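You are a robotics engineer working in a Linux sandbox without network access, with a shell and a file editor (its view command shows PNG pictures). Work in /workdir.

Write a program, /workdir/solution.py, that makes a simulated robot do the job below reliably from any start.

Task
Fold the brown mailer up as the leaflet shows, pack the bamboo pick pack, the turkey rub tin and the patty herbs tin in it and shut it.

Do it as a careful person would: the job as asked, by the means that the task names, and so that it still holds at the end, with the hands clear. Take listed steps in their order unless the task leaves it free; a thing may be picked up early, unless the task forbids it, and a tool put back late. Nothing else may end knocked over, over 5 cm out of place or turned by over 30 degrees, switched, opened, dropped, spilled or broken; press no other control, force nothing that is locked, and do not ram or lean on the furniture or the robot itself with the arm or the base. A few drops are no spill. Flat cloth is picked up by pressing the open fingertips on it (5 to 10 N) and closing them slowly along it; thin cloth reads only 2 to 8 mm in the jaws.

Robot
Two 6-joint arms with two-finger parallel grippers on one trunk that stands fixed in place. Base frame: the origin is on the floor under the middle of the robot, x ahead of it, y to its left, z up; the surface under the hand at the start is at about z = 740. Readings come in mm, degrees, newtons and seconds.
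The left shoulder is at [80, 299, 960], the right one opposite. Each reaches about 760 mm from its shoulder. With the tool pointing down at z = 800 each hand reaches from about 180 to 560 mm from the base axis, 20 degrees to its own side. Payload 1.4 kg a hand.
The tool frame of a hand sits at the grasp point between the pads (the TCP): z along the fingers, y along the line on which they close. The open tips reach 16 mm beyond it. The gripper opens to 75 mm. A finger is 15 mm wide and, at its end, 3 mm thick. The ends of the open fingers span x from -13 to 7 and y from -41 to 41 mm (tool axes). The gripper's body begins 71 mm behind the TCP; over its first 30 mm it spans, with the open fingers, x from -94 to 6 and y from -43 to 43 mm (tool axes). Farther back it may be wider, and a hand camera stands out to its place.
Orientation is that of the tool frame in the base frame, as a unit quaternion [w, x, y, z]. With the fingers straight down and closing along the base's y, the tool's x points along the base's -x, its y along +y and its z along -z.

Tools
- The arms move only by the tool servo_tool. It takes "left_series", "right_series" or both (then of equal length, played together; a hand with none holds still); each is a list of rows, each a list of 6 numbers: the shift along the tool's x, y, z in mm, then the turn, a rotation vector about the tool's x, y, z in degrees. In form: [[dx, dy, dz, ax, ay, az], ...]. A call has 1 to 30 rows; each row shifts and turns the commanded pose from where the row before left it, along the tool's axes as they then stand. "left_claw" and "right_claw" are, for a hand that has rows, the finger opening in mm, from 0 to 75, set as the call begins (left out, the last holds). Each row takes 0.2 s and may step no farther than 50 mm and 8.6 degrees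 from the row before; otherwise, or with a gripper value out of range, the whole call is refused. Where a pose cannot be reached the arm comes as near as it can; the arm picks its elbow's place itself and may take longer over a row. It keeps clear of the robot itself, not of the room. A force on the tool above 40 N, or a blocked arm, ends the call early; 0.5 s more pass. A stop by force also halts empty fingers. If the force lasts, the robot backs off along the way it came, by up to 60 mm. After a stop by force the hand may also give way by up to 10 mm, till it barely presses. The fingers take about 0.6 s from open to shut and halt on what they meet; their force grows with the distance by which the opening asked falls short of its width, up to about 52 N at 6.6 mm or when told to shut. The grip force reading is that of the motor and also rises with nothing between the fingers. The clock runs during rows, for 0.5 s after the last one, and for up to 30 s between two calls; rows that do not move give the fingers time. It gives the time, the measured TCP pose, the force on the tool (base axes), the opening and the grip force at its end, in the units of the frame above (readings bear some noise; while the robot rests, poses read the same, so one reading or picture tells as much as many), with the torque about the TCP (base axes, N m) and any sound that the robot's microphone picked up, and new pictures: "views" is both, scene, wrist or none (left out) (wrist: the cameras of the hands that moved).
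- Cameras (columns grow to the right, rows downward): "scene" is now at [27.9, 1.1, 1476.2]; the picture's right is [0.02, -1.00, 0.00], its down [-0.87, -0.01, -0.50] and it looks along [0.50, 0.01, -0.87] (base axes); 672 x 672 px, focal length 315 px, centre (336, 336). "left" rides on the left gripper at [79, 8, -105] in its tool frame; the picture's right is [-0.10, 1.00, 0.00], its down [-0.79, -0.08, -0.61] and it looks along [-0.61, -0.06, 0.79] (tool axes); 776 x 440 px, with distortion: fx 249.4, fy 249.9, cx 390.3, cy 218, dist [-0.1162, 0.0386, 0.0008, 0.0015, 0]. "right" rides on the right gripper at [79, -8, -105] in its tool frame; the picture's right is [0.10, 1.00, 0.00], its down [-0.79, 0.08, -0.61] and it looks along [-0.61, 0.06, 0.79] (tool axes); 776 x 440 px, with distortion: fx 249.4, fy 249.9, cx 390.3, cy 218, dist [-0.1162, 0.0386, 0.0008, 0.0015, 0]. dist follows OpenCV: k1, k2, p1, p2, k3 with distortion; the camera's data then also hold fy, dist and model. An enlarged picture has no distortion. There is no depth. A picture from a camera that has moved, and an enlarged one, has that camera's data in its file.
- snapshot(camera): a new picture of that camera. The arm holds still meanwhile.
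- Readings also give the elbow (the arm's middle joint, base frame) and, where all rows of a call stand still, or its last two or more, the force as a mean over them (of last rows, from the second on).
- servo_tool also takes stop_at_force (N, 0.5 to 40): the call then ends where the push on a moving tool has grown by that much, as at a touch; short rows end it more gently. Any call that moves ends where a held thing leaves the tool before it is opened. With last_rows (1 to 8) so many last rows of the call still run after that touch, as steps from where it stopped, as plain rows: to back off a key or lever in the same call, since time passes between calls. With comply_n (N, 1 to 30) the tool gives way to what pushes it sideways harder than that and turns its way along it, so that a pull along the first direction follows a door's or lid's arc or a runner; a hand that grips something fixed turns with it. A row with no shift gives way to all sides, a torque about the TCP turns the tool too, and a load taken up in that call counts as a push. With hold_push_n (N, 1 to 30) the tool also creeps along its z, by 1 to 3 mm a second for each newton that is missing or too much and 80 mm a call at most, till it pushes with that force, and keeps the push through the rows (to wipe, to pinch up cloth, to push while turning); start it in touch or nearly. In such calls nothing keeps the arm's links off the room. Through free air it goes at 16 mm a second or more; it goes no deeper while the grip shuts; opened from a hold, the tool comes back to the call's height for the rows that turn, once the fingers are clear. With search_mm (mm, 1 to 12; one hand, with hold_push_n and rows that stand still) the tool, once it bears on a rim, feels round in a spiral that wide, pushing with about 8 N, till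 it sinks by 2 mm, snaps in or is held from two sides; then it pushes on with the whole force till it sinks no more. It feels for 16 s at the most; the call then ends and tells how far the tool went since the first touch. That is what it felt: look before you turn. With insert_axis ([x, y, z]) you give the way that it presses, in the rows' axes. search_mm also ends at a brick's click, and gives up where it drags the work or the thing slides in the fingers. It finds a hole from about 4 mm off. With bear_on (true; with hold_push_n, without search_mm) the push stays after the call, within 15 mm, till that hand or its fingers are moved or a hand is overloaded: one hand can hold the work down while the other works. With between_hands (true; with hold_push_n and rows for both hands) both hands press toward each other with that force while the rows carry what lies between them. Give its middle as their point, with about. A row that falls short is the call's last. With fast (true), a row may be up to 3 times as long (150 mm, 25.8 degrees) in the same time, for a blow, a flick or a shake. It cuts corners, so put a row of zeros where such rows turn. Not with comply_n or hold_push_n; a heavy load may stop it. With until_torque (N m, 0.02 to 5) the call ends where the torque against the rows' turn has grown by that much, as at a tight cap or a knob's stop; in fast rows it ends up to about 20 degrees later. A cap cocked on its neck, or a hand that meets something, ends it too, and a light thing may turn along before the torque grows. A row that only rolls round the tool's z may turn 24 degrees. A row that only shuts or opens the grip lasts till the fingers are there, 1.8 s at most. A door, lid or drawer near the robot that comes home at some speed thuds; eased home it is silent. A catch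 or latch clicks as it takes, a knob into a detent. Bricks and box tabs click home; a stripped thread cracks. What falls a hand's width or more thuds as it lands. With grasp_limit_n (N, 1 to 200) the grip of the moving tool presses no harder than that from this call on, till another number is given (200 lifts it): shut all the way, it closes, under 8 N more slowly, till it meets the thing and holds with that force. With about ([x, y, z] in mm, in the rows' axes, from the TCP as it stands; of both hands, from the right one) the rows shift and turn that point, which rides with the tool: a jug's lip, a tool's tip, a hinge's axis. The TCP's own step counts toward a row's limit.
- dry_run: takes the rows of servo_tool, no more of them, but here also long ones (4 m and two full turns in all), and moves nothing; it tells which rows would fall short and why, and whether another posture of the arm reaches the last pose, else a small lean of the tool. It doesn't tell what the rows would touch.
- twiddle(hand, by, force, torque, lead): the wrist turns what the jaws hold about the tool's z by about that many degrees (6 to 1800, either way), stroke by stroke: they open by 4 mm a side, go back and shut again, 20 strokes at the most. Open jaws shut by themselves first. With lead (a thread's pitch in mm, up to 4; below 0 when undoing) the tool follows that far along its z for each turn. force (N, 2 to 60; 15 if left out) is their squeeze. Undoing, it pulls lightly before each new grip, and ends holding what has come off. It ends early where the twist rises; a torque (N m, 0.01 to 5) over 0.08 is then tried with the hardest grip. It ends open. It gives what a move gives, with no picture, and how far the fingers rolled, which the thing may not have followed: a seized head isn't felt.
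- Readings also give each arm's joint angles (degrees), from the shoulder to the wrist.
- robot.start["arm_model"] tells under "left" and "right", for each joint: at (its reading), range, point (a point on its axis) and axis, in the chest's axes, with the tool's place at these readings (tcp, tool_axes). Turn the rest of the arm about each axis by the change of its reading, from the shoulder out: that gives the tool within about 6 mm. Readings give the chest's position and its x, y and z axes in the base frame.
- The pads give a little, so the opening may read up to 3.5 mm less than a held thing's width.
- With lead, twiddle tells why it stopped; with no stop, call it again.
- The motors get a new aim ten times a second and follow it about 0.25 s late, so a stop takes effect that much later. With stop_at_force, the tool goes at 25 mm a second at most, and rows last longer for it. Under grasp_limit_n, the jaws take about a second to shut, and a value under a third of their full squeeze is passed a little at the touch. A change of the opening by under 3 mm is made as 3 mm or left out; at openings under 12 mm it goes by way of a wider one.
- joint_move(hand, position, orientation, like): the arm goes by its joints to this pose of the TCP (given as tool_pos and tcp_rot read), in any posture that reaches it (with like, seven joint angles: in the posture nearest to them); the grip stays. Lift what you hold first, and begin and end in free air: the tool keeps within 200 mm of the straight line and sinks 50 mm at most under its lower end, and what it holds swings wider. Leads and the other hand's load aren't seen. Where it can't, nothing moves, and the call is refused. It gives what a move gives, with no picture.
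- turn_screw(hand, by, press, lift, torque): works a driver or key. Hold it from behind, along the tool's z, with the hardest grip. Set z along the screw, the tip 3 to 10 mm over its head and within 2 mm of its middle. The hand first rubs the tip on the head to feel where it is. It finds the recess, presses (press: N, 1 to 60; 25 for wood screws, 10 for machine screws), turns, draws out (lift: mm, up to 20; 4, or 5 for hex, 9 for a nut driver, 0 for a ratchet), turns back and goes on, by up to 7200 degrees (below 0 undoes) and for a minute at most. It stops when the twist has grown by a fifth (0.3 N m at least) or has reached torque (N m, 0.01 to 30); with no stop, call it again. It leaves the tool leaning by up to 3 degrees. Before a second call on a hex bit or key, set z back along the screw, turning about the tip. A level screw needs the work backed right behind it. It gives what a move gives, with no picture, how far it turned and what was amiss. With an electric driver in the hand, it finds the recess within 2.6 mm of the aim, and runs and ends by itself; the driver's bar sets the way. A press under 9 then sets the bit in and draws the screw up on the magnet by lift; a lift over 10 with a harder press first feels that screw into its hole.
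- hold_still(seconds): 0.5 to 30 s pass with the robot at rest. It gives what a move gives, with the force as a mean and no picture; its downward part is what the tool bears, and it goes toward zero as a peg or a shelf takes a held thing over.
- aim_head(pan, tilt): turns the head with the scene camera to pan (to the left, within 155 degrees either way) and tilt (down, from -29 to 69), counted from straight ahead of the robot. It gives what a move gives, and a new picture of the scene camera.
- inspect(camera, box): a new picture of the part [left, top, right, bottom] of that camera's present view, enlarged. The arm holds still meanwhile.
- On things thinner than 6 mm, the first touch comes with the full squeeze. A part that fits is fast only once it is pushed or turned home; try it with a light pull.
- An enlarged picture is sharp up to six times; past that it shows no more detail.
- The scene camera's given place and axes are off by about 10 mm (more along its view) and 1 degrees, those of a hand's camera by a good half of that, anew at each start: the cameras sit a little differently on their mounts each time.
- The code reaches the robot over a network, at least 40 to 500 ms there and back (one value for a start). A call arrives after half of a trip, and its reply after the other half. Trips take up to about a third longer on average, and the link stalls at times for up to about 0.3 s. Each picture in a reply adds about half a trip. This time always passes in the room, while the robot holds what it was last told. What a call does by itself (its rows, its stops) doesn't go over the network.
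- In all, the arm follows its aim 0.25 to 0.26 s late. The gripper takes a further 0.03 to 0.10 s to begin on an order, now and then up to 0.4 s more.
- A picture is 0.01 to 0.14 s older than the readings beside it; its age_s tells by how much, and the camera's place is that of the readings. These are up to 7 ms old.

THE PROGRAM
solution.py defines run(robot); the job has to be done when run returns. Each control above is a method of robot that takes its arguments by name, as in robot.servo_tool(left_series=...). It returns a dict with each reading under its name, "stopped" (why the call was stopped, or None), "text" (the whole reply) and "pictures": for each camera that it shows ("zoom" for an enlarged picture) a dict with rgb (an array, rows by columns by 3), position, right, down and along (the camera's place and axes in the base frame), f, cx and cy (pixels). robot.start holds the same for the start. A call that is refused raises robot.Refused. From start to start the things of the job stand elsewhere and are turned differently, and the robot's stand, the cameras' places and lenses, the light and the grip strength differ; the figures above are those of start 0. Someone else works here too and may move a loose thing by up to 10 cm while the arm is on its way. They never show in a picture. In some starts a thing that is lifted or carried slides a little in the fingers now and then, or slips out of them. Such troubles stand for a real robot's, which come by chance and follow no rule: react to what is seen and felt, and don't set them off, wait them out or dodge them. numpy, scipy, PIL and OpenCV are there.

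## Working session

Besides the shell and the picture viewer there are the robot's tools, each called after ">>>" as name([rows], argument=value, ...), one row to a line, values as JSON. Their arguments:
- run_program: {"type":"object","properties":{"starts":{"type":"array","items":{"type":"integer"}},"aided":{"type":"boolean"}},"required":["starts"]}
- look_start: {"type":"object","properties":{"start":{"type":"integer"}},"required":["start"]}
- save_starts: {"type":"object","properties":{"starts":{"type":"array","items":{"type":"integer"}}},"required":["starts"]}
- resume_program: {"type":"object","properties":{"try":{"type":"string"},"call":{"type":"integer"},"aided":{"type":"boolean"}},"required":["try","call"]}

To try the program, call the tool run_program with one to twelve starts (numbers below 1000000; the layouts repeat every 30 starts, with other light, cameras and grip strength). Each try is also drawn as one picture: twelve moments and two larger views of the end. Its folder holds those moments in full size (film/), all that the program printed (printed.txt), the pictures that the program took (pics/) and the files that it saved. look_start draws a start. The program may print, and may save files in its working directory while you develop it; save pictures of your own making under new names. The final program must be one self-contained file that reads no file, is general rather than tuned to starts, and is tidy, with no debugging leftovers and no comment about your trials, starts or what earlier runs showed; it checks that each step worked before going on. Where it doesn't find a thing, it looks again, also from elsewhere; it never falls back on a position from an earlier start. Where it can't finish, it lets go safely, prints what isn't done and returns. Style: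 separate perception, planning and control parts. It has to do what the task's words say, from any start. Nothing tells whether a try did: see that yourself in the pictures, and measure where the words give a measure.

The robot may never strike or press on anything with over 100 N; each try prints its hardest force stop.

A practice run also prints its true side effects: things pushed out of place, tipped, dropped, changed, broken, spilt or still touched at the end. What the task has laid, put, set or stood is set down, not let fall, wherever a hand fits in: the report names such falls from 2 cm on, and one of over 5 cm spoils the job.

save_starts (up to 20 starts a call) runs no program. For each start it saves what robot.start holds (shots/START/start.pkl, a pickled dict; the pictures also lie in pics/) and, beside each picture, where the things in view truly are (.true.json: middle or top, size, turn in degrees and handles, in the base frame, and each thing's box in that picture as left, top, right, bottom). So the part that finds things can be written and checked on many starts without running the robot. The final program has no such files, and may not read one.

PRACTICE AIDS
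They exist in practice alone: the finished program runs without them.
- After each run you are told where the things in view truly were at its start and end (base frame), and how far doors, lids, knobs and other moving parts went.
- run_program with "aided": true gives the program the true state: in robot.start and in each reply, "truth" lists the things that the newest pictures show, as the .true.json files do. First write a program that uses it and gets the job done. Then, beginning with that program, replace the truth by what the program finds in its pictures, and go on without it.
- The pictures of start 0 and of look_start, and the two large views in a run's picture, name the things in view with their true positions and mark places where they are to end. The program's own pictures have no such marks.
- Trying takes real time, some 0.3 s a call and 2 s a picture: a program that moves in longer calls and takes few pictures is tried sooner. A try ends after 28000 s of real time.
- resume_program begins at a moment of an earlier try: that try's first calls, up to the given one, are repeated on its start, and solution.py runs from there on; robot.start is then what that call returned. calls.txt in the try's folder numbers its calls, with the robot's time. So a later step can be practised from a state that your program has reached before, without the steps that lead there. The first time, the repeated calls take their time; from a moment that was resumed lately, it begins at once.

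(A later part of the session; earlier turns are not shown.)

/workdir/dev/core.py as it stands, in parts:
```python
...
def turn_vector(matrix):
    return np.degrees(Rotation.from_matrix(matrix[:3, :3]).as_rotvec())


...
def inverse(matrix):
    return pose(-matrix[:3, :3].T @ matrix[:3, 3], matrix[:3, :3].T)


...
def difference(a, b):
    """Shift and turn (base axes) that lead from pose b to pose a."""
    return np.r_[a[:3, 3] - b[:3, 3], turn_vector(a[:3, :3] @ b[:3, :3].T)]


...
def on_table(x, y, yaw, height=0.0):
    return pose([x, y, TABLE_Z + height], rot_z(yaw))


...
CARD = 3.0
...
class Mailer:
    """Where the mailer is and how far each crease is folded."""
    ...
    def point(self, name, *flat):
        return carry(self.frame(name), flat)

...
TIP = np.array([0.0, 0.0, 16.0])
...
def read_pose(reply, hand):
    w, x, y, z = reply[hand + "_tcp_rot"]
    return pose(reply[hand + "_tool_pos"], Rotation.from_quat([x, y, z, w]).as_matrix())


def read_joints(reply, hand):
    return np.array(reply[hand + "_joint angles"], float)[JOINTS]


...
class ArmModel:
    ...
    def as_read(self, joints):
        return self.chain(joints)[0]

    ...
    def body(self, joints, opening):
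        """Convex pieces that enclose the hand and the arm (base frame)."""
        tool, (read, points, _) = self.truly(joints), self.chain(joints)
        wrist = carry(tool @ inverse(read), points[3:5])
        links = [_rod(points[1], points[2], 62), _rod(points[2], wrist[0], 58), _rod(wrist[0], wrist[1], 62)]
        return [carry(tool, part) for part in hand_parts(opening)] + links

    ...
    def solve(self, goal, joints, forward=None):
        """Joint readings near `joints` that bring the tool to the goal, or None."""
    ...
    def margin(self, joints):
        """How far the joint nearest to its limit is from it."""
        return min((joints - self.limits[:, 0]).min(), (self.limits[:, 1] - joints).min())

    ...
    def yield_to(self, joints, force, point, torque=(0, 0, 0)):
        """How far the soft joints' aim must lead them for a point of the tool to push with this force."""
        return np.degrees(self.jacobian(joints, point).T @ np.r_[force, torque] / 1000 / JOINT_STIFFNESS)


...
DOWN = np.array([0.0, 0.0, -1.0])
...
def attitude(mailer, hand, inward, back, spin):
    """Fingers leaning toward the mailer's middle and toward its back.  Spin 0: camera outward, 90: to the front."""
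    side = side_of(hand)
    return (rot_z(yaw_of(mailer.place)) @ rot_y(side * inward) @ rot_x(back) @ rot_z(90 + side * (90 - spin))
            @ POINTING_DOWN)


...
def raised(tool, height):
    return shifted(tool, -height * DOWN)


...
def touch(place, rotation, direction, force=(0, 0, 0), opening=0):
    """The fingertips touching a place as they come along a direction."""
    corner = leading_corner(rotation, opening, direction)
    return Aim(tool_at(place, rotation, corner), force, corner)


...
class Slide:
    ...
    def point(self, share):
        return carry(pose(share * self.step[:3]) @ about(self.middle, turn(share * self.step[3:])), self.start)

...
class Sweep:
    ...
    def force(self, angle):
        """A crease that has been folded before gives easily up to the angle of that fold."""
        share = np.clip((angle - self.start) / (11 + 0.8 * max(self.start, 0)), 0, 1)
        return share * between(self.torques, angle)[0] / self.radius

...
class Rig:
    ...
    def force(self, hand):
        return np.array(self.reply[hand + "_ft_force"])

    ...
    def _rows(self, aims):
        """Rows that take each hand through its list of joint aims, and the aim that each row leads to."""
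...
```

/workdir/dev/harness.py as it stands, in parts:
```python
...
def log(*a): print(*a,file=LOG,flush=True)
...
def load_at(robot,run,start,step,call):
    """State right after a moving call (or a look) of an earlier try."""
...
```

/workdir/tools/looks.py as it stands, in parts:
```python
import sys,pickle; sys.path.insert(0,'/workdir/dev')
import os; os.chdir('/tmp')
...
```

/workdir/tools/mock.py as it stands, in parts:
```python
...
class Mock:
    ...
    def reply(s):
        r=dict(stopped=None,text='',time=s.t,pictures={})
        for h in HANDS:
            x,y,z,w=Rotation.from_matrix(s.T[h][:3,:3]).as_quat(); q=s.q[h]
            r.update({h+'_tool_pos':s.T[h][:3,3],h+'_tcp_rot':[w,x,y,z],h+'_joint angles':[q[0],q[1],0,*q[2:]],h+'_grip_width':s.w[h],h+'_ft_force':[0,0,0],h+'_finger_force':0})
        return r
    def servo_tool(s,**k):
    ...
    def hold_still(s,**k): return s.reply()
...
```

```bash
cd /workdir; grep -E 'TUR|PAT' runs/065_start31/log.txt | sed -E 's/ [lr]<[^>]*>//g' | cut -c1-150; sed -n '/=== 4/,/=== 5/p' runs/064_start37/log.txt | cut -c1-170 | sed -n '172,215p'
```

```text
452 set_box_free>park:1804  [420,-1,-90] BAM(5,33,12) TUR(38,-16,13) PAT(-33,-18,13) w-3
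456 clamp_lid>stand_by:1807  [420,-1,-90] BAM(5,33,12) TUR(38,-16,13) PAT(-33,-18,13) w-3 L-14 F90 B89
457 shut>clamp_lid:2375  [420,-1,-90] BAM(5,33,12) TUR(38,-16,13) PAT(-33,-18,13) w-3 L-14 B89 F90
462 shut>clamp_lid:2379  [420,-3,-90] BAM(4,33,12) TUR(37,-17,13) PAT(-34,-18,13) w-3 L-14 B89 F90
463 clamp_lid>pinch:1873  [425,-3,-90] BAM(5,31,12) TUR(37,-20,13) PAT(-34,-20,13) w-3 L-12 B90 F90
464 shut>clamp_lid:2382  [426,-4,-90] BAM(4,31,12) TUR(37,-20,13) PAT(-34,-20,13) w-3 L10 B91 F90
469 shut>fold_wing:2392  [426,-4,-90] BAM(4,31,12) TUR(37,-20,13) PAT(-34,-20,13) w-3 L10 B91
470 shut>fold_wing:2393  [425,-4,-90] BAM(4,32,12) TUR(37,-19,13) PAT(-34,-19,13) w-3 L10 B91
471 shut>fold_wing:2394  [425,-4,-90] BAM(4,31,12) TUR(37,-20,13) PAT(-34,-21,13) w+144 w-3 L10
472 shut>fold_wing:2396  [425,-4,-90] BAM(4,31,12) TUR(38,-19,13) PAT(-34,-20,13) w+138 w-3 L10
473 fold_wing>pinch:1873  [423,-4,-91] BAM(4,31,12) TUR(38,-20,13) PAT(-34,-22,13) w+172 w-3 L10
474 shut>fold_wing:2399  [423,-5,-91] BAM(3,31,12) TUR(37,-20,13) PAT(-35,-21,13) w+172 w-3 L11
480 shut>let_go_of_lid:2409  [423,-5,-91] BAM(3,31,12) TUR(37,-20,13) PAT(-35,-21,13) w+172 w-3 L11 B91
481 shut>fold_wing:2392  [423,-5,-91] BAM(3,31,12) TUR(37,-20,13) PAT(-35,-21,13) w+172 L11 w-3 B91 F90
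482 shut>fold_wing:2393  [423,-5,-91] BAM(3,31,12) TUR(37,-20,13) PAT(-35,-21,13) w+172 w-3 L11 B91
483 shut>fold_wing:2394  [423,-5,-91] BAM(3,31,12) TUR(36,-20,13) PAT(-35,-21,13) w+172 w-141 L11
484 shut>fold_wing:2396  [425,-4,-92] BAM(4,30,12) TUR(38,-21,13) PAT(-33,-22,13) w+172 w-134 L10
485 fold_wing>pinch:1873  [421,-4,-90] BAM(5,30,12) TUR(37,-21,13) PAT(-34,-21,13) w+172 w-172 L11
486 shut>fold_wing:2399  [420,-5,-91] BAM(4,31,12) TUR(37,-20,13) PAT(-34,-22,13) w+172 w-172 L12
490 shut>lower_lid:2417  [474,5,-81] BAM(5,31,12) TUR(38,-24,13) PAT(-34,-24,13) w+172 w-172 L53
494 shut>let_go_of_lid:2406  [474,5,-81] BAM(5,31,12) TUR(38,-24,13) PAT(-34,-24,13) w+172 w-172 L54
495 shut>let_go_of_lid:2408  [474,5,-81] BAM(5,31,12) TUR(38,-23,13) PAT(-34,-24,13) w+172 w-157 L54
496 shut>let_go_of_lid:2409  [474,5,-81] BAM(5,31,12) TUR(38,-24,13) PAT(-34,-24,13) w+172 w-103 L54
500 tuck_in>push_through:1882  [474,5,-82] BAM(4,31,12) TUR(38,-23,13) PAT(-34,-24,13) w+172 L54 B91 F90 w-103
501 tuck_in>push_through:1883  [474,5,-82] BAM(4,31,12) TUR(38,-23,13) PAT(-34,-24,13) w+172 L54 B91 w-103 F90
502 tuck_in>push_through:1885  [478,6,-85] BAM(5,31,12) TUR(38,-23,13) PAT(-34,-25,13) w+172 T115 L55 F90 w-103
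503 shut>tuck_in:2428  [479,2,-90] BAM(5,30,12) TUR(38,-26,13) PAT(-34,-26,13) w+172 T115 F90 L67 w-103
504 shut>tuck_in:2431  [479,2,-91] BAM(4,30,12) TUR(38,-24,13) PAT(-34,-27,13) w+172 T105 F90 L67 B91 w-103
508 shut>press_lid_home:2437  [479,2,-91] BAM(4,30,12) TUR(38,-24,13) PAT(-34,-27,13) w+172 T104 L67 F90 w-103 B91
510 press_lid_home>let_go:1816  [479,2,-91] BAM(4,30,12) TUR(38,-24,13) PAT(-34,-27,13) w+164 T104 L67 F90 w-103 B91
511 press_lid_home>let_go:1819  [479,2,-91] BAM(4,30,12) TUR(39,-24,13) PAT(-34,-27,13) T104 L67 w+104 F90 w-103
512 press_lid_home>stand_by:1807  [479,2,-91] BAM(4,30,12) TUR(39,-24,13) PAT(-34,-27,13) T104 L68 F90 w-103 w+103 B91
516 shut>press_lid_home:2444  [479,2,-91] BAM(4,30,12) TUR(38,-25,13) PAT(-34,-27,13) L82 T97 F90 w-103 w+103 B90
518 press_lid_home>stand_by:1807  [479,2,-91] BAM(4,30,12) TUR(38,-25,13) PAT(-34,-27,13) w+103 w-103
369 take_flat_wing>pry_wing:1981  l<15,-7,-3|1,-1,1|30.1> r<1,-4,-3|-3,0,-14|0.0> [334,-26,-88] w-65
370 take_flat_wing>pry_wing:1983  l<-5,-4,-2|0,-0,-0|30.0> r<4,-5,-4|-0,0,-13|0.0> [334,-26,-88] w-30
373 LOOK fold_long_walls>take_flat_wing:1994 [331.1 -24.5] -87.6  w-31 | off 1 a0.87  t=481 real=625
374 fold_long_walls>take_flat_wing:1998  l<-5,-4,-1|2,1,-1|50.0> 
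375 fold_long_walls>take_flat_wing:1999  l<-6,-5,-1|2,1,-2|50.0> r<4,-5,-4|-0,0,-13|0.0> 
376 take_flat_wing>settle:1706  l<-1,-1,-0|1,0,-2|50.0> 
377 fold_long_walls>take_flat_wing:2001  l<-1,1,4|3,1,-3|49.8> r<4,-5,-4|-0,0,-13|0.0> 
  !! 378 servo_tool stopped in row 3 (left hand): the force on the tool passed its limit at 40 N (the readings are from after the stop); the commanded pose is now the mea
380 take_flat_wing>_play:1636  l<1,5,4|2,0,-1|50.0> r<-0,-1,-1|0,0,-14|0.0> [336,-26,-87] w-30
380 fold_long_walls>take_flat_wing:2002  l<1,5,4|2,0,-1|50.0> r<-0,-1,-1|0,0,-14|0.0> 
381 take_flat_wing>pinch:1873  l<3,4,-1|0,-0,0|2.4> r<-0,-1,-1|0,0,-14|0.0> [336,-26,-87] w-43
382 take_flat_wing>let_go:1814  r<-1,3,3|-0,0,-1|0.0> [336,-26,-87] w-42
383 take_flat_wing>let_go:1819  r<5,-4,-5|-0,0,1|0.0> 
384 hold>approach:1841  r<3,-8,0|-9,15,-21|0.0> [336,-27,-87] w-42
387 LOOK hold>approach:1842 [332.1 -25. ] -86.7  w-45 | off 3 a0.92  t=498 real=656
388 raise_back_wall>hold:1851  r<5,-7,-3|-3,5,-5|0.0> 
389 raise_back_wall>hold:1852  r<4,-6,3|-6,11,-16|0.0> [336,-26,-87] w-42
390 raise_back_wall>hold:1855  r<2,-6,-4|-0,1,-15|0.0> 
393 LOOK raise_back_wall>hold:1856 [332.  -25.2] -86.6  w-45 | off 0 a0.83  t=503 real=668
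394 fold_long_walls>raise_back_wall:2025  l<-3,1,-3|4,2,-6|2.5> r<4,-7,-3|-2,3,-19|0.0> [335,-28,-87] w-2 B106 L8
395 fold_long_walls>raise_back_wall:2029  r<3,-14,-2|-4,7,-21|0.0> l<-11,9,-6|4,0,-2|2.5> [410,-72,-90] w-14 B105
396 raise_back_wall>let_go:1814  r<0,-0,4|-1,4,-6|0.0> [408,-75,-90] w-13 B105
397 raise_back_wall>let_go:1819  r<5,-8,-3|-2,4,-5|0.0> [397,-80,-94] w-16 L5
398 fold_long_walls>raise_back_wall:2033  r<3,-5,-1|-1,2,-1|0.0> [396,-80,-94] w-16 L6 B104
399 fold_long_walls>overfold_back_wall:2039  l<3,-0,-1|-0,0,-2|2.5> [393,-100,-90] w--5 L6 B135
402 LOOK fold_long_walls>overfold_back_wall:2041 [388.9 -98.4] -89.4  B132 L10 | off 46 a0.92 ERR w-+8 t=518 real=708
403 fold_long_walls>overfold_back_wall:2044  r<2,-2,-7|-0,1,2|0.0> 
404 fold_long_walls>overfold_back_wall:2045  r<4,-2,-2|-1,1,1|0.0> [393,-100,-90] w--5 be+-2 B136 L4 be--2
405 fold_long_walls>overfold_back_wall:2047  r<7,-6,-7|-0,-5,-25|0.0> l<1,3,4|3,3,-3|2.5> [393,-100,-90] w--19 be+-42 B153 L-5 be--42
406 fold_long_walls>overfold_back_wall:2050  r<7,-6,-8|-0,-5,-24|0.0> l<-1,5,-1|-0,1,3|2.5> [393,-100,-90] w--15 be+-59 B157 L-38 be--59
407 fold_long_walls>overfold_back_wall:2051  r<6,-7,-6|-1,0,3|0.0> l<2,1,0|1,-0,-1|2.5> [389,-104,-90] w--12 be+-30 B134 L-13 be--30
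408 fold_long_walls>overfold_back_wall:2053  r<4,-3,-3|-1,1,1|0.0> [389,-104,-90] w--12 be--30 L-13 be+-30 B134
409 overfold_back_wall>stand_by:1807  r<4,-4,0|-1,1,-1|0.0> [388,-104,-90] w--12 be--30 L-13 B134
410 fold_long_walls>overfold_back_wall:2055  l<2,1,-1|0,0,-0|2.5> [385,-102,-92] w--2 be--30 L-13 B100
411 fold_long_walls>offer_front_wall:2064  l<3,4,2|-0,-1,-2|2.5> [451,-28,-61 t18] w-8 be--8 L-18 B75
414 LOOK fold_long_walls>offer_front_wall:2066 [447.3 -26.6] -60.8 tilt 18 B75 L-18 be--7 w-13 | off 25 a0.80 ERR w-+5 t=541 real=757
415 fold_long_walls>offer_front_wall:2070  r<2,-6,-5|-3,13,-3|72.0> 
416 fold_long_walls>offer_front_wall:2071  r<0,-8,-10|-2,7,-2|72.0> 
417 offer_front_wall>pinch:1873  r<-1,-4,-3|-1,5,-2|2.7> [452,-27,-61 t16] w-7 F23 be--8 L-18 o-2 B74
418 fold_long_walls>offer_front_wall:2075  l<5,-1,-2|-1,-0,0|30.5> [452,-26,-60 t17] w-4 F22 be--8 L-18 B74 o-2
419 fold_long_walls>offer_front_wall:2076  l<4,-2,-1|-1,-0,1|30.5> [453,-26,-60 t17] F22 w-4 be--8 L-18
420 offer_front_wall>park:1804  l<0,1,1|-0,0,-1|30.5> [453,-26,-60 t17] F22 B74 be+-10 L-18
421 fold_long_walls>raise_front_wall:2083  r<3,2,5|-1,5,-11|2.7> [434,1,-81] F77 B75 be+-20 L-17
424 LOOK fold_long_walls>raise_front_wall:2086 [430.6   3.1] -80.6  F76 B76 L-18 be--18 | off 12 a0.83 ERR be++19 t=559 real=803
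```

```bash
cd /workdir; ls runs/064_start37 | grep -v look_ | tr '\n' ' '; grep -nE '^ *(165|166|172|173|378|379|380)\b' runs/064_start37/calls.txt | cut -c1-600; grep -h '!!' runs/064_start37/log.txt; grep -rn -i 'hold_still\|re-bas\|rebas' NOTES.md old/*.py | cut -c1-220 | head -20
```

```text
calls.txt ck_0.pkl ck_1.pkl ck_10.pkl ck_11.pkl ck_12.pkl ck_13.pkl ck_2.pkl ck_3.pkl ck_4.pkl ck_5.pkl ck_6.pkl ck_7.pkl ck_8.pkl ck_9.pkl film film.png light.pkl log.txt pics printed.txt solution.py 165:165 226.6 s servo_tool
166:166 227.6 s hold_still
172:172 236.1 s servo_tool
173:173 237.2 s hold_still
378:378 487.5 s servo_tool
379:379 488.6 s hold_still
380:380 489.8 s servo_tool
  !! 165 servo_tool None [('right', "row 3 (row 3: the arm would meet the robot's body; short by 7.0 mm and 1.0 degrees)")]
  !! 172 servo_tool None [('right', "row 2 (row 2: the arm would meet the robot's body; short by 18.0 mm and 0.0 degrees)")]
  !! 378 servo_tool stopped in row 3 (left hand): the force on the tool passed its limit at 40 N (the readings are from after the stop); the commanded pose is now the measured one []
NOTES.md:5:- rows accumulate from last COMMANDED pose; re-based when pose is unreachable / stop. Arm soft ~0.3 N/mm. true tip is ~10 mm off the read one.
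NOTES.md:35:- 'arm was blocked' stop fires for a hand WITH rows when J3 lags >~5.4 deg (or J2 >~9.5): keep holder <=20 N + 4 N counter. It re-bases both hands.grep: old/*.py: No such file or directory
```

```bash
cd /workdir
cat > solution.py <<'E'
import sys; sys.path.insert(0,'/workdir/dev')
from harness import *
@quiet
def run(robot):
    job=load_at(robot,64,37,4,164); rig=job.rig; h='right'; arm=rig.arms[h]; rb=rig.robot
    def off(tag):
        d=difference(rig.sent[h],read_pose(rig.reply,h)); log(tag,d,rig.force(h),f"t={rig.reply['time']:.1f}")
    def raw(q,**k):
        rows,_=rig._rows({h:q}); rig.reply=rb.servo_tool(right_series=rows[h],**k); log('   text',rig.reply['text'][:260].replace('\n',' | ')); return rig.reply
    def jm(T):
        x,y,z,w=Rotation.from_matrix(T[:3,:3]).as_quat()
        try: rig.reply=rb.joint_move(hand=h,position=T[:3,3].tolist(),orientation=[w,x,y,z],like=list(rig.reply[h+'_joint angles'])); rig.sent[h]=T; log('   jm',rig.reply['stopped'])
        except Exception as e: log('refused',repr(e))
    q0=rig.joints[h].copy(); up=arm.solve(raised(rig.goal[h].tool,60),q0); dq=arm.yield_to(q0,DOWN,TIP)
    off('start'); raw([up]); off('up')
    raw([q0,q0+5*dq,q0+10*dq,q0+15*dq,q0+20*dq,q0+20*dq]); off('pressed, sent kept')
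    raw([q0+10*dq,q0,up]); off('up, sent kept'); jm(arm.as_read(up)); off('after jm in air')
    raw([q0,q0+5*dq,q0+10*dq,q0+15*dq,q0+20*dq,q0+20*dq]); off('pressed'); jm(read_pose(rig.reply,h)); off('after jm in contact'); raw([up]); off('up')
    jm(arm.as_read(up)); raw([q0,q0+4*dq,q0+8*dq]); raw([q0+10*dq,q0+12*dq],stop_at_force=2); rig.sent[h]=read_pose(rig.reply,h); off('stopped, rebased at reply')
    rig.reply=rb.hold_still(seconds=.5); off('held'); raw([up]); off('up')
    # which attitudes pass
    jm(arm.as_read(up))
    for x in (300,315,330):
        for att in ((30,32,10),(30,24,10),(36,24,10),(36,24,-15),(36,16,10),(42,22,0)):
            m=Mailer(on_table(x,-19,-90)); a=touch(m.point("floor",60,-25,CARD),attitude(m,h,*att),DOWN,[0,0,-17]); q=arm.solve(a.tool,q0)
            if q is None: log(x,att,'no ik'); continue
            T=[rig.sent[h],arm.as_read(q),arm.as_read(q+arm.yield_to(q,a.force,a.point))]
            rows=[[float(v) for v in (*(inverse(a)@b)[:3,3],*turn_vector(inverse(a)@b))] for a,b in zip(T,T[1:])]
            r=rb.dry_run(right_series=rows); log(x,att,f'{arm.margin(q):.0f}',r['text'][:200].replace('\n',' | '))
E
```

```text
(no output)
```

>>> resume_program(try="064_start37", call=164)

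```text
start 37: the program ran to its end; ended at 241 s after 31 calls; force stops 0; side effects: kit left dust is still touched; picture: runs/066_start37/film.png
truly, at the start (base frame, mm): brown mailer middle [335.0, -148.0, 741.0], turned -92.0 degrees; bamboo pick pack middle [462.0, -415.0, 749.0], turned 144.0 degrees; brown mailer inside top [339.0, -148.0, 743.0], turned -92.0 degrees; turkey rub tin middle [324.0, 147.0, 750.0], turned 25.0 degrees; patty herbs tin middle [423.0, 174.0, 750.0], turned -139.0 degrees; brown mailer left inner wall middle [342.0, 51.0, 741.0], turned to 0.0 degrees (shut 90.0, open 0.0); brown mailer right outer wall middle [331.0, -278.0, 741.0], turned to -0.0 degrees (shut 90.0, open 0.0); brown mailer right wall top middle [330.0, -313.0, 741.0], turned to 0.0 degrees (shut 90.0, open 0.0); brown mailer right back ear middle [418.0, -271.0, 741.0], turned to 0.0 degrees (shut 90.0, open 0.0); brown mailer left wall top middle [341.0, 17.0, 741.0], turned to 0.0 degrees (shut 90.0, open 0.0); brown mailer right inner wall middle [329.0, -347.0, 741.0], turned to 0.0 degrees (shut 90.0, open 0.0); brown mailer left outer wall middle [340.0, -18.0, 741.0], turned to -0.0 degrees (shut 90.0, open 0.0); brown mailer left front ear middle [253.0, -25.0, 741.0], turned to -0.0 degrees (shut 90.0, open 0.0); brown mailer right front ear middle [245.0, -265.0, 741.0], turned to -0.0 degrees (shut 90.0, open 0.0); brown mailer right lid wing middle [507.0, -264.0, 741.0], turned to 0.0 degrees (shut 90.0, open 0.0); brown mailer left back ear middle [426.0, -31.0, 741.0], turned to 0.0 degrees (shut 90.0, open 0.0)
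truly, at the end (base frame, mm): brown mailer middle [328.0, -20.0, 742.0], turned -91.0 degrees; bamboo pick pack middle [462.0, -415.0, 749.0], turned 144.0 degrees; brown mailer inside top [332.0, -20.0, 743.0], turned -91.0 degrees; turkey rub tin middle [337.0, 390.0, 750.0], turned 73.0 degrees; patty herbs tin middle [422.0, 390.0, 750.0], turned -106.0 degrees; brown mailer left lid wing middle [505.0, 81.0, 757.0], turned to 41.2 degrees (shut 90.0, open 0.0); brown mailer left back ear middle [417.0, 98.0, 742.0], turned to 0.0 degrees (shut 90.0, open 0.0); brown mailer right outer wall middle [326.0, -150.0, 742.0], turned to 0.0 degrees (shut 90.0, open 0.0); brown mailer right front ear middle [240.0, -139.0, 742.0], turned to 0.0 degrees (shut 90.0, open 0.0); brown mailer front wall middle [241.0, -19.0, 742.0], turned to 0.0 degrees (shut 90.0, open 0.0); brown mailer lid middle [503.0, -23.0, 742.0], turned to 0.0 degrees (shut 90.0, open 0.0); brown mailer right wall top middle [326.0, -185.0, 742.0], turned to 0.2 degrees (shut 90.0, open 0.0); brown mailer tuck flap middle [585.0, -24.0, 742.0], turned to 0.0 degrees (shut 90.0, open 0.0); brown mailer right back ear middle [413.0, -142.0, 742.0], turned to 0.1 degrees (shut 90.0, open 0.0); brown mailer back wall middle [416.0, -22.0, 742.0], turned to -0.0 degrees (shut 90.0, open 0.0); brown mailer right inner wall middle [325.0, -219.0, 742.0], turned to 0.0 degrees (shut 90.0, open 0.0)
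truly, parts that move: brown mailer left inner wall turns from 90 (shut) to 0 (open) degrees: 0 at the start, 0 to 0 on the way, 0 at the end; brown mailer right outer wall turns from 90 (shut) to 0 (open) degrees: -0 at the start, -0 to -0 on the way, 0 at the end; brown mailer right wall top turns from 90 (shut) to 0 (open) degrees: 0 at the start, 0 to 0.2 on the way, 0.2 at the end; brown mailer right back ear turns from 90 (shut) to 0 (open) degrees: 0 at the start, 0 to 0.1 on the way, 0.1 at the end; brown mailer left wall top turns from 90 (shut) to 0 (open) degrees: 0 at the start, 0 to 0.1 on the way, 0 at the end; brown mailer right inner wall turns from 90 (shut) to 0 (open) degrees: 0 at the start, 0 to 0 on the way, 0 at the end; brown mailer left outer wall turns from 90 (shut) to 0 (open) degrees: -0 at the start, -0 to -0 on the way, 0 at the end; brown mailer left front ear turns from 90 (shut) to 0 (open) degrees: -0 at the start, -0 to -0 on the way, 0 at the end
```

```bash
cd /workdir; cut -c1-260 runs/066_start37/log.txt
```

```text
start [-0.2 -0.8 -3.8 -0.4  0.6  0.1] [-2.4 -1.   5. ] t=225.4
   text time: 226.4 | left_tool_pos: [508.5, 91.2, 771.4] | left_tcp_rot: [0.172, -0.048, 0.894, -0.41] | left_ft_force: [-0.6, 0.1, 0.6] | left_torque: [-0.06, -0.04, 0.01] | left_grip_width: 2.4 | left_finger_force: 24.6 | left_joint angles: [10.4, 50.4, 0.0
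up [ 1.   1.1 -0.1 -0.1  0.   0.1] [ 0.5  0.9 -0.7] t=226.4
  !! 166 servo_tool None [('right', "row 5 (row 5: the arm would meet the robot's body; short by 11.0 mm and 2.0 degrees)")]
   text time: 228.0 | left_tool_pos: [508.5, 91.3, 771.3] | left_tcp_rot: [0.172, -0.048, 0.894, -0.41] | left_ft_force: [-1.2, 0.0, 0.1] | left_torque: [-0.07, -0.01, -0.06] | left_grip_width: 2.4 | left_finger_force: 24.4 | left_joint angles: [10.4, 50.4, 0.
pressed, sent kept [-71.1 -71.1 -54.3 -15.3  17.1  -0.2] [ 1.4  0.2 12.6] t=228.0
   text time: 229.8 | left_tool_pos: [508.5, 91.1, 771.4] | left_tcp_rot: [0.172, -0.048, 0.894, -0.41] | left_ft_force: [-0.2, -0.3, 0.4] | left_torque: [-0.08, -0.02, 0.01] | left_grip_width: 2.4 | left_finger_force: 24.3 | left_joint angles: [10.4, 50.4, 0.
up, sent kept [-12.6 -12.  -26.7  -5.5   5.9  -0.2] [ 0.7  0.1 -2.7] t=229.8
   jm None
after jm in air [-1.5  1.3 -1.  -0.1  0.2  0.2] [-0.6  0.3 -0.1] t=230.6
  !! 169 servo_tool None [('right', "row 5 (row 5: the arm would meet the robot's body; short by 15.0 mm and 3.0 degrees)")]
   text time: 232.1 | left_tool_pos: [508.7, 91.3, 771.3] | left_tcp_rot: [0.173, -0.047, 0.894, -0.41] | left_ft_force: [0.5, 1.1, -0.9] | left_torque: [0.01, 0.0, -0.09] | left_grip_width: 2.4 | left_finger_force: 24.2 | left_joint angles: [10.4, 50.4, 0.0, 
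pressed [-73.1 -72.7 -54.1 -14.9  17.8   0.3] [-2.1 -1.8 17.3] t=232.1
   jm None
after jm in contact [-3.4 -0.7 -3.5 -0.4  1.2  0.4] [-0.9 -0.6  0. ] t=233.0
   text time: 233.9 | left_tool_pos: [508.6, 91.3, 771.4] | left_tcp_rot: [0.172, -0.048, 0.894, -0.41] | left_ft_force: [-0.9, -0.1, 0.4] | left_torque: [-0.07, 0.0, -0.01] | left_grip_width: 2.4 | left_finger_force: 24.5 | left_joint angles: [10.4, 50.4, 0.0
up [ 1.3  1.9  0.1  0.3 -0.2  0. ] [ 1.7  1.3 -1.8] t=233.9
   jm None
   text time: 236.1 | left_tool_pos: [508.7, 91.2, 771.4] | left_tcp_rot: [0.173, -0.046, 0.894, -0.41] | left_ft_force: [-0.2, -0.1, 0.2] | left_torque: [-0.08, 0.02, -0.09] | left_grip_width: 2.4 | left_finger_force: 24.6 | left_joint angles: [10.4, 50.4, 0.
  !! 174 servo_tool stopped in row 1 (right hand): the force on the tool changed by as much as was asked; the commanded pose now lies on the row's line, as far along as the tool got []
   text time: 236.9 | left_tool_pos: [509.0, 91.5, 771.8] | left_tcp_rot: [0.173, -0.047, 0.894, -0.411] | left_ft_force: [-0.1, -0.6, 0.3] | left_torque: [-0.06, -0.01, -0.01] | left_grip_width: 2.4 | left_finger_force: 24.2 | left_joint angles: [10.4, 50.4, 
stopped, rebased at reply [0. 0. 0. 0. 0. 0.] [-0.4  0.9  0. ] t=236.9
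held [ 0.6  0.7  0.7  0.2 -0.2  0.1] [0.3 0.3 0.5] t=238.0
   text time: 239.0 | left_tool_pos: [508.9, 91.4, 771.7] | left_tcp_rot: [0.173, -0.047, 0.894, -0.411] | left_ft_force: [-0.2, 0.4, 1.1] | left_torque: [-0.06, -0.02, -0.01] | left_grip_width: 2.4 | left_finger_force: 24.6 | left_joint angles: [10.4, 50.4, 0
up [ 2.1  2.   7.2  1.1 -1.7 -0.2] [ 0.  -0.5 -2.1] t=239.0
   jm None
300 (30, 32, 10) 16 right hand would fall short: row 2 (row 2: the arm would meet the robot's body; short by 62.0 mm and 12.0 degrees; no clear posture reaches the last pose from here; it does with the tool turned by [-6
300 (30, 24, 10) 19 right hand would fall short: row 2 (row 2: the arm would meet the robot's body; short by 20.0 mm and 4.0 degrees; no clear posture reaches the last pose from here; it does with the tool turned by [-7.
300 (36, 24, 10) 15 right hand would fall short: row 2 (row 2: the arm would meet the robot's body; short by 35.0 mm and 7.0 degrees; no clear posture reaches the last pose from here; it does with the tool turned by [-6.
300 (36, 24, -15) 13 right hand would fall short: row 2 (row 2: the arm would meet the robot's body; short by 58.0 mm and 12.0 degrees; no clear posture reaches the last pose from here; it does with the tool turned by [-2
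300 (36, 16, 10) 20 every row is in reach
300 (42, 22, 0) 11 right hand would fall short: row 2 (row 2: the arm would meet the robot's body; short by 11.0 mm and 2.0 degrees; no clear posture reaches the last pose from here; it does with the tool turned by [-14
315 (30, 32, 10) 18 right hand would fall short: row 2 (row 2: the arm would meet the robot's body; short by 32.0 mm and 6.0 degrees; no clear posture reaches the last pose from here; it does with the tool turned by [-6.
315 (30, 24, 10) 21 every row is in reach
315 (36, 24, 10) 17 right hand would fall short: row 2 (row 2: the arm would meet the robot's body; short by 4.0 mm and 1.0 degrees; no clear posture reaches the last pose from here; it does with the tool turned by [-14.
315 (36, 24, -15) 15 right hand would fall short: row 2 (row 2: the arm would meet the robot's body; short by 20.0 mm and 4.0 degrees; no clear posture reaches the last pose from here; it does with the tool turned by [-11
315 (36, 16, 10) 22 every row is in reach
315 (42, 22, 0) 14 every row is in reach
330 (30, 32, 10) 20 every row is in reach
330 (30, 24, 10) 24 every row is in reach
330 (36, 24, 10) 20 every row is in reach
330 (36, 24, -15) 17 every row is in reach
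330 (36, 16, 10) 25 every row is in reach
330 (42, 22, 0) 17 every row is in reach
```

```bash
cd /workdir; sed -n '1,/=== 2/p' runs/064_start36/log.txt | cut -c1-150 | awk 'NR<6 || /Trying|cal |gauge|front|\[/' | head -24; sed -n '/=== 6/,/=== 7/p' runs/064_start37/log.txt | grep -E 'LOOK|Trying|fold_ear:' | cut -c1-170 | head -40; sed -n '/=== 4/,/=== 5/p' runs/064_start36/log.txt | grep -E 'pry_wing:19(77|79|81|83)|LOOK' | cut -c1-150 | head -20
```

```text
=== 0 calibrate the cameras call 0
1 calibrate>park:1804  l<-0,0,0|0,-0,-0|74.9> r<-1,-4,-1|0,1,1|74.9> [406,-168,-100] 
4 calibrate:1902  l<-3,-4,0|0,1,-1|74.9> 
6 calibrate:1902  l<-1,-0,0|0,-0,0|74.9> 
8 calibrate>park:1804  l<0,-1,1|-0,-0,-0|74.9> 
Trying to calibrate the cameras: a hand camera did not see the mailer
cal 5 of 19 tips 15 rms [0.9 1.  0.6 0.7 0.4 0.6] scene [-8.3  6.3 25.2 -0.8  0.7  0.6] [ 0.2 -0.4 -0.   0.1 -0.  -0.1 -0.2  0.3 -0.   0.1 -0.   0.1]
gauge [-6.9  3.2] -0.73
front 200.0 home 420.0 flat 420.0 {'tur': array([392.4, 119.8]), 'pat': array([525.2, 180.2]), 'bam': array([ 487.6, -506.7])}
445 LOOK hold_front_wall>approach:1842 [430.7   3.1] -81.4  F76 B78 L-16 be-79 fe-81 w-4 | off 1 a0.79 ERR be++19 t=596 real=916
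457 LOOK fold_ears>carry_to:2136 [429.9   4.6] -97.2  F79 B78 L-16 be-79 fe-81 w-4 | off 14 a0.81  t=610 real=956
461 fold_ears>fold_ear:2150  r<5,-5,-2|-3,2,-2|0.0> l<-4,2,-1|-0,-0,-9|2.5> [434,3,-98] fe-85 F78 fe+86 be-80 B78 be+-20
465 LOOK fold_ears>fold_ear:2154 [429.7   4.3] -97.3  F77 B78 L-16 be-79 fe+86 fe-81 w-5 | off 1 a0.84 ERR fe--4 t=624 real=992
469 fold_ears>fold_ear:2150  r<7,-7,-5|-4,2,-3|0.0> l<-5,2,-1|0,-0,-9|2.5> [433,3,-98] fe-85 F78 fe+83 be-80 be+-22
473 LOOK fold_ears>fold_ear:2154 [429.2   4.4] -97.6  F77 B78 L-16 be+-24 be-79 fe+84 fe-81 w-4 | off 1 a0.91 ERR fe--4 t=642 real=1036
478 fold_ears>fold_ear:2150  r<4,-6,-5|-3,2,-0|0.0> l<-5,1,-1|0,-0,-9|2.5> [433,3,-98] fe-85 F78 fe+82 be+4 be-80
482 LOOK fold_ears>fold_ear:2154 [428.7   4.4] -97.8  F77 B77 L-16 be-79 fe+83 fe-80 w-4 | off 1 a0.90 ERR fe--5 t=661 real=1088
486 fold_ears>fold_ear:2150  r<6,-4,-3|-5,3,-3|0.0> l<-5,1,-1|0,-0,-9|2.5> [432,3,-98] fe-85 F79 fe+80 be+4 be-80
490 LOOK fold_ears>fold_ear:2154 [428.3   4.4] -98.0  F77 B77 L-16 be-79 fe+81 fe-80 w-4 | off 1 a0.90 ERR fe--5 t=678 real=1134
Trying to fold the right ears: the right back ear doesn't stay in
500 LOOK look_afresh:1750 [441.4   1.5] -100.3  F44 B77 L-14 be-81 fe+79 fe-85 | off 17 a0.90  t=692 real=1167
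505 LOOK look_afresh:1753 [441.2   1.3] -100.3  F45 B78 L-14 be-80 fe+80 fe-85 r+-5 i-4 w-4 | off 0 a0.91 ERR r+-5 t=700 real=1178
508 LOOK fold_ears>hold_front_wall:2114 [441.2   1.3] -100.3  F45 B78 L-14 be-80 fe+80 fe-85 r+-5 i-4 w-4 | off 0 a0.91 ERR r+-5 t=700 real=1182
512 LOOK hold_front_wall>approach:1842 [441.    1.4] -100.3  F44 B77 L-14 be-80 fe+80 fe-85 r+-5 i+4 i-4 w-4 | off 0 a0.90 ERR r+-5 t=707 real=1188
519 LOOK hold_front_wall>carry_to:2136 [429.1   0.6] -90.3  F82 B79 L-15 be-80 fe+79 fe-83 i+5 i-4 w-5 | off 10 a0.88 ERR i++5 t=715 real=1206
523 LOOK fold_ears>carry_to:2136 [426.1   1.8] -97.1  F76 B78 L-15 be-79 fe+80 fe-82 i+5 i-5 w-5 | off 10 a0.88 ERR i-+4 i++5 t=719 real=1218
527 fold_ears>fold_ear:2148  r<5,-4,-8|-1,2,1|0.0> l<-2,-4,-3|1,-2,-9|2.4> [429,0,-98] be+148 fe-84 F79 fe+83 B64 be-80
528 fold_ears>fold_ear:2148  r<4,-1,-6|-1,2,1|0.0> l<-2,-4,-3|1,-2,-9|2.4> [429,0,-98] be+150 fe-84 F79 fe+83 B58 be-80
529 fold_ears>fold_ear:2150  r<4,-5,-4|-3,2,-1|0.0> l<-5,-1,-3|0,-0,-9|2.4> [429,0,-98] fe-84 F79 fe+83 be+80 be-80 B67
533 LOOK fold_ears>fold_ear:2154 [425.5   1.5] -97.5  F77 B67 L-16 be+81 be-80 fe+82 fe-81 i+5 i-5 | off 1 a0.89 ERR i-+5 i++5 t=738 real=1267
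161 LOOK fold_long_walls:2090 [418.6 -12.2] -91.0   | off 1 a0.93  t=247 real=262
165 LOOK hold>approach:1842 [418.7 -12.2] -91.0   | off 0 a0.93  t=261 real=267
171 LOOK take_flat_wing>hold:1856 [418.8 -12.2] -91.0   | off 0 a0.91  t=267 real=275
177 take_flat_wing>pry_wing:1977  l<-1,1,5|-0,-0,0|30.1> r<0,-3,-4|0,-0,-10|0.0> 
178 take_flat_wing>pry_wing:1979  l<24,-5,1|1,0,-2|30.1> r<-3,-3,-3|-2,-0,-10|0.0> 
179 take_flat_wing>pry_wing:1981  l<34,-11,-2|0,0,-0|30.1> r<-3,-3,-3|-2,0,-11|0.0> 
180 take_flat_wing>pry_wing:1983  l<-2,2,-3|-0,-0,1|30.1> r<1,-2,-4|0,0,-11|0.0> 
183 LOOK fold_long_walls>take_flat_wing:1994 [419.1 -12. ] -91.0   | off 0 a0.91  t=282 real=298
187 take_flat_wing>pry_wing:1977  l<-3,-0,2|1,1,-1|30.1> r<1,-2,-4|0,0,-11|0.0> 
188 take_flat_wing>pry_wing:1979  l<2,-1,-1|5,-0,-3|30.4> r<-3,-3,-3|-2,0,-10|0.0> 
189 take_flat_wing>pry_wing:1981  l<-6,0,-7|5,-1,-0|30.7> r<-2,-2,-3|-2,0,-11|0.0> [428,-11,-91] w-30
190 take_flat_wing>pry_wing:1983  l<-3,-1,-5|0,-0,1|30.1> r<2,-2,-4|0,-0,-10|0.0> [428,-11,-91] w-11
193 LOOK fold_long_walls>take_flat_wing:1994 [419.1 -12. ] -91.0  w-10 | off 0 a0.92  t=294 real=317
196 take_flat_wing>pry_wing:1977  l<-2,1,2|0,0,-1|30.1> r<1,-2,-4|0,-0,-10|0.0> [428,-11,-91] w-8
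197 take_flat_wing>pry_wing:1979  l<4,-1,0|5,1,-3|30.7> r<-3,-3,-3|-2,0,-11|0.0> 
198 take_flat_wing>pry_wing:1981  l<7,-0,-2|4,-1,-1|30.4> r<-2,-2,-3|-3,1,-11|0.0> [428,-10,-91] w-52
199 take_flat_wing>pry_wing:1983  l<-1,1,-3|-0,-0,1|30.1> r<1,-2,-3|0,0,-11|0.0> [428,-10,-91] w-26
202 LOOK fold_long_walls>take_flat_wing:1994 [419.5 -11.6] -91.3  w-26 | off 1 a0.91  t=304 real=335
213 LOOK hold>approach:1842 [420.3 -12.3] -91.2  w-41 | off 1 a0.93  t=320 real=361
219 LOOK raise_back_wall>hold:1856 [420.3 -12.5] -91.1  w-41 | off 0 a0.85  t=326 real=374
```

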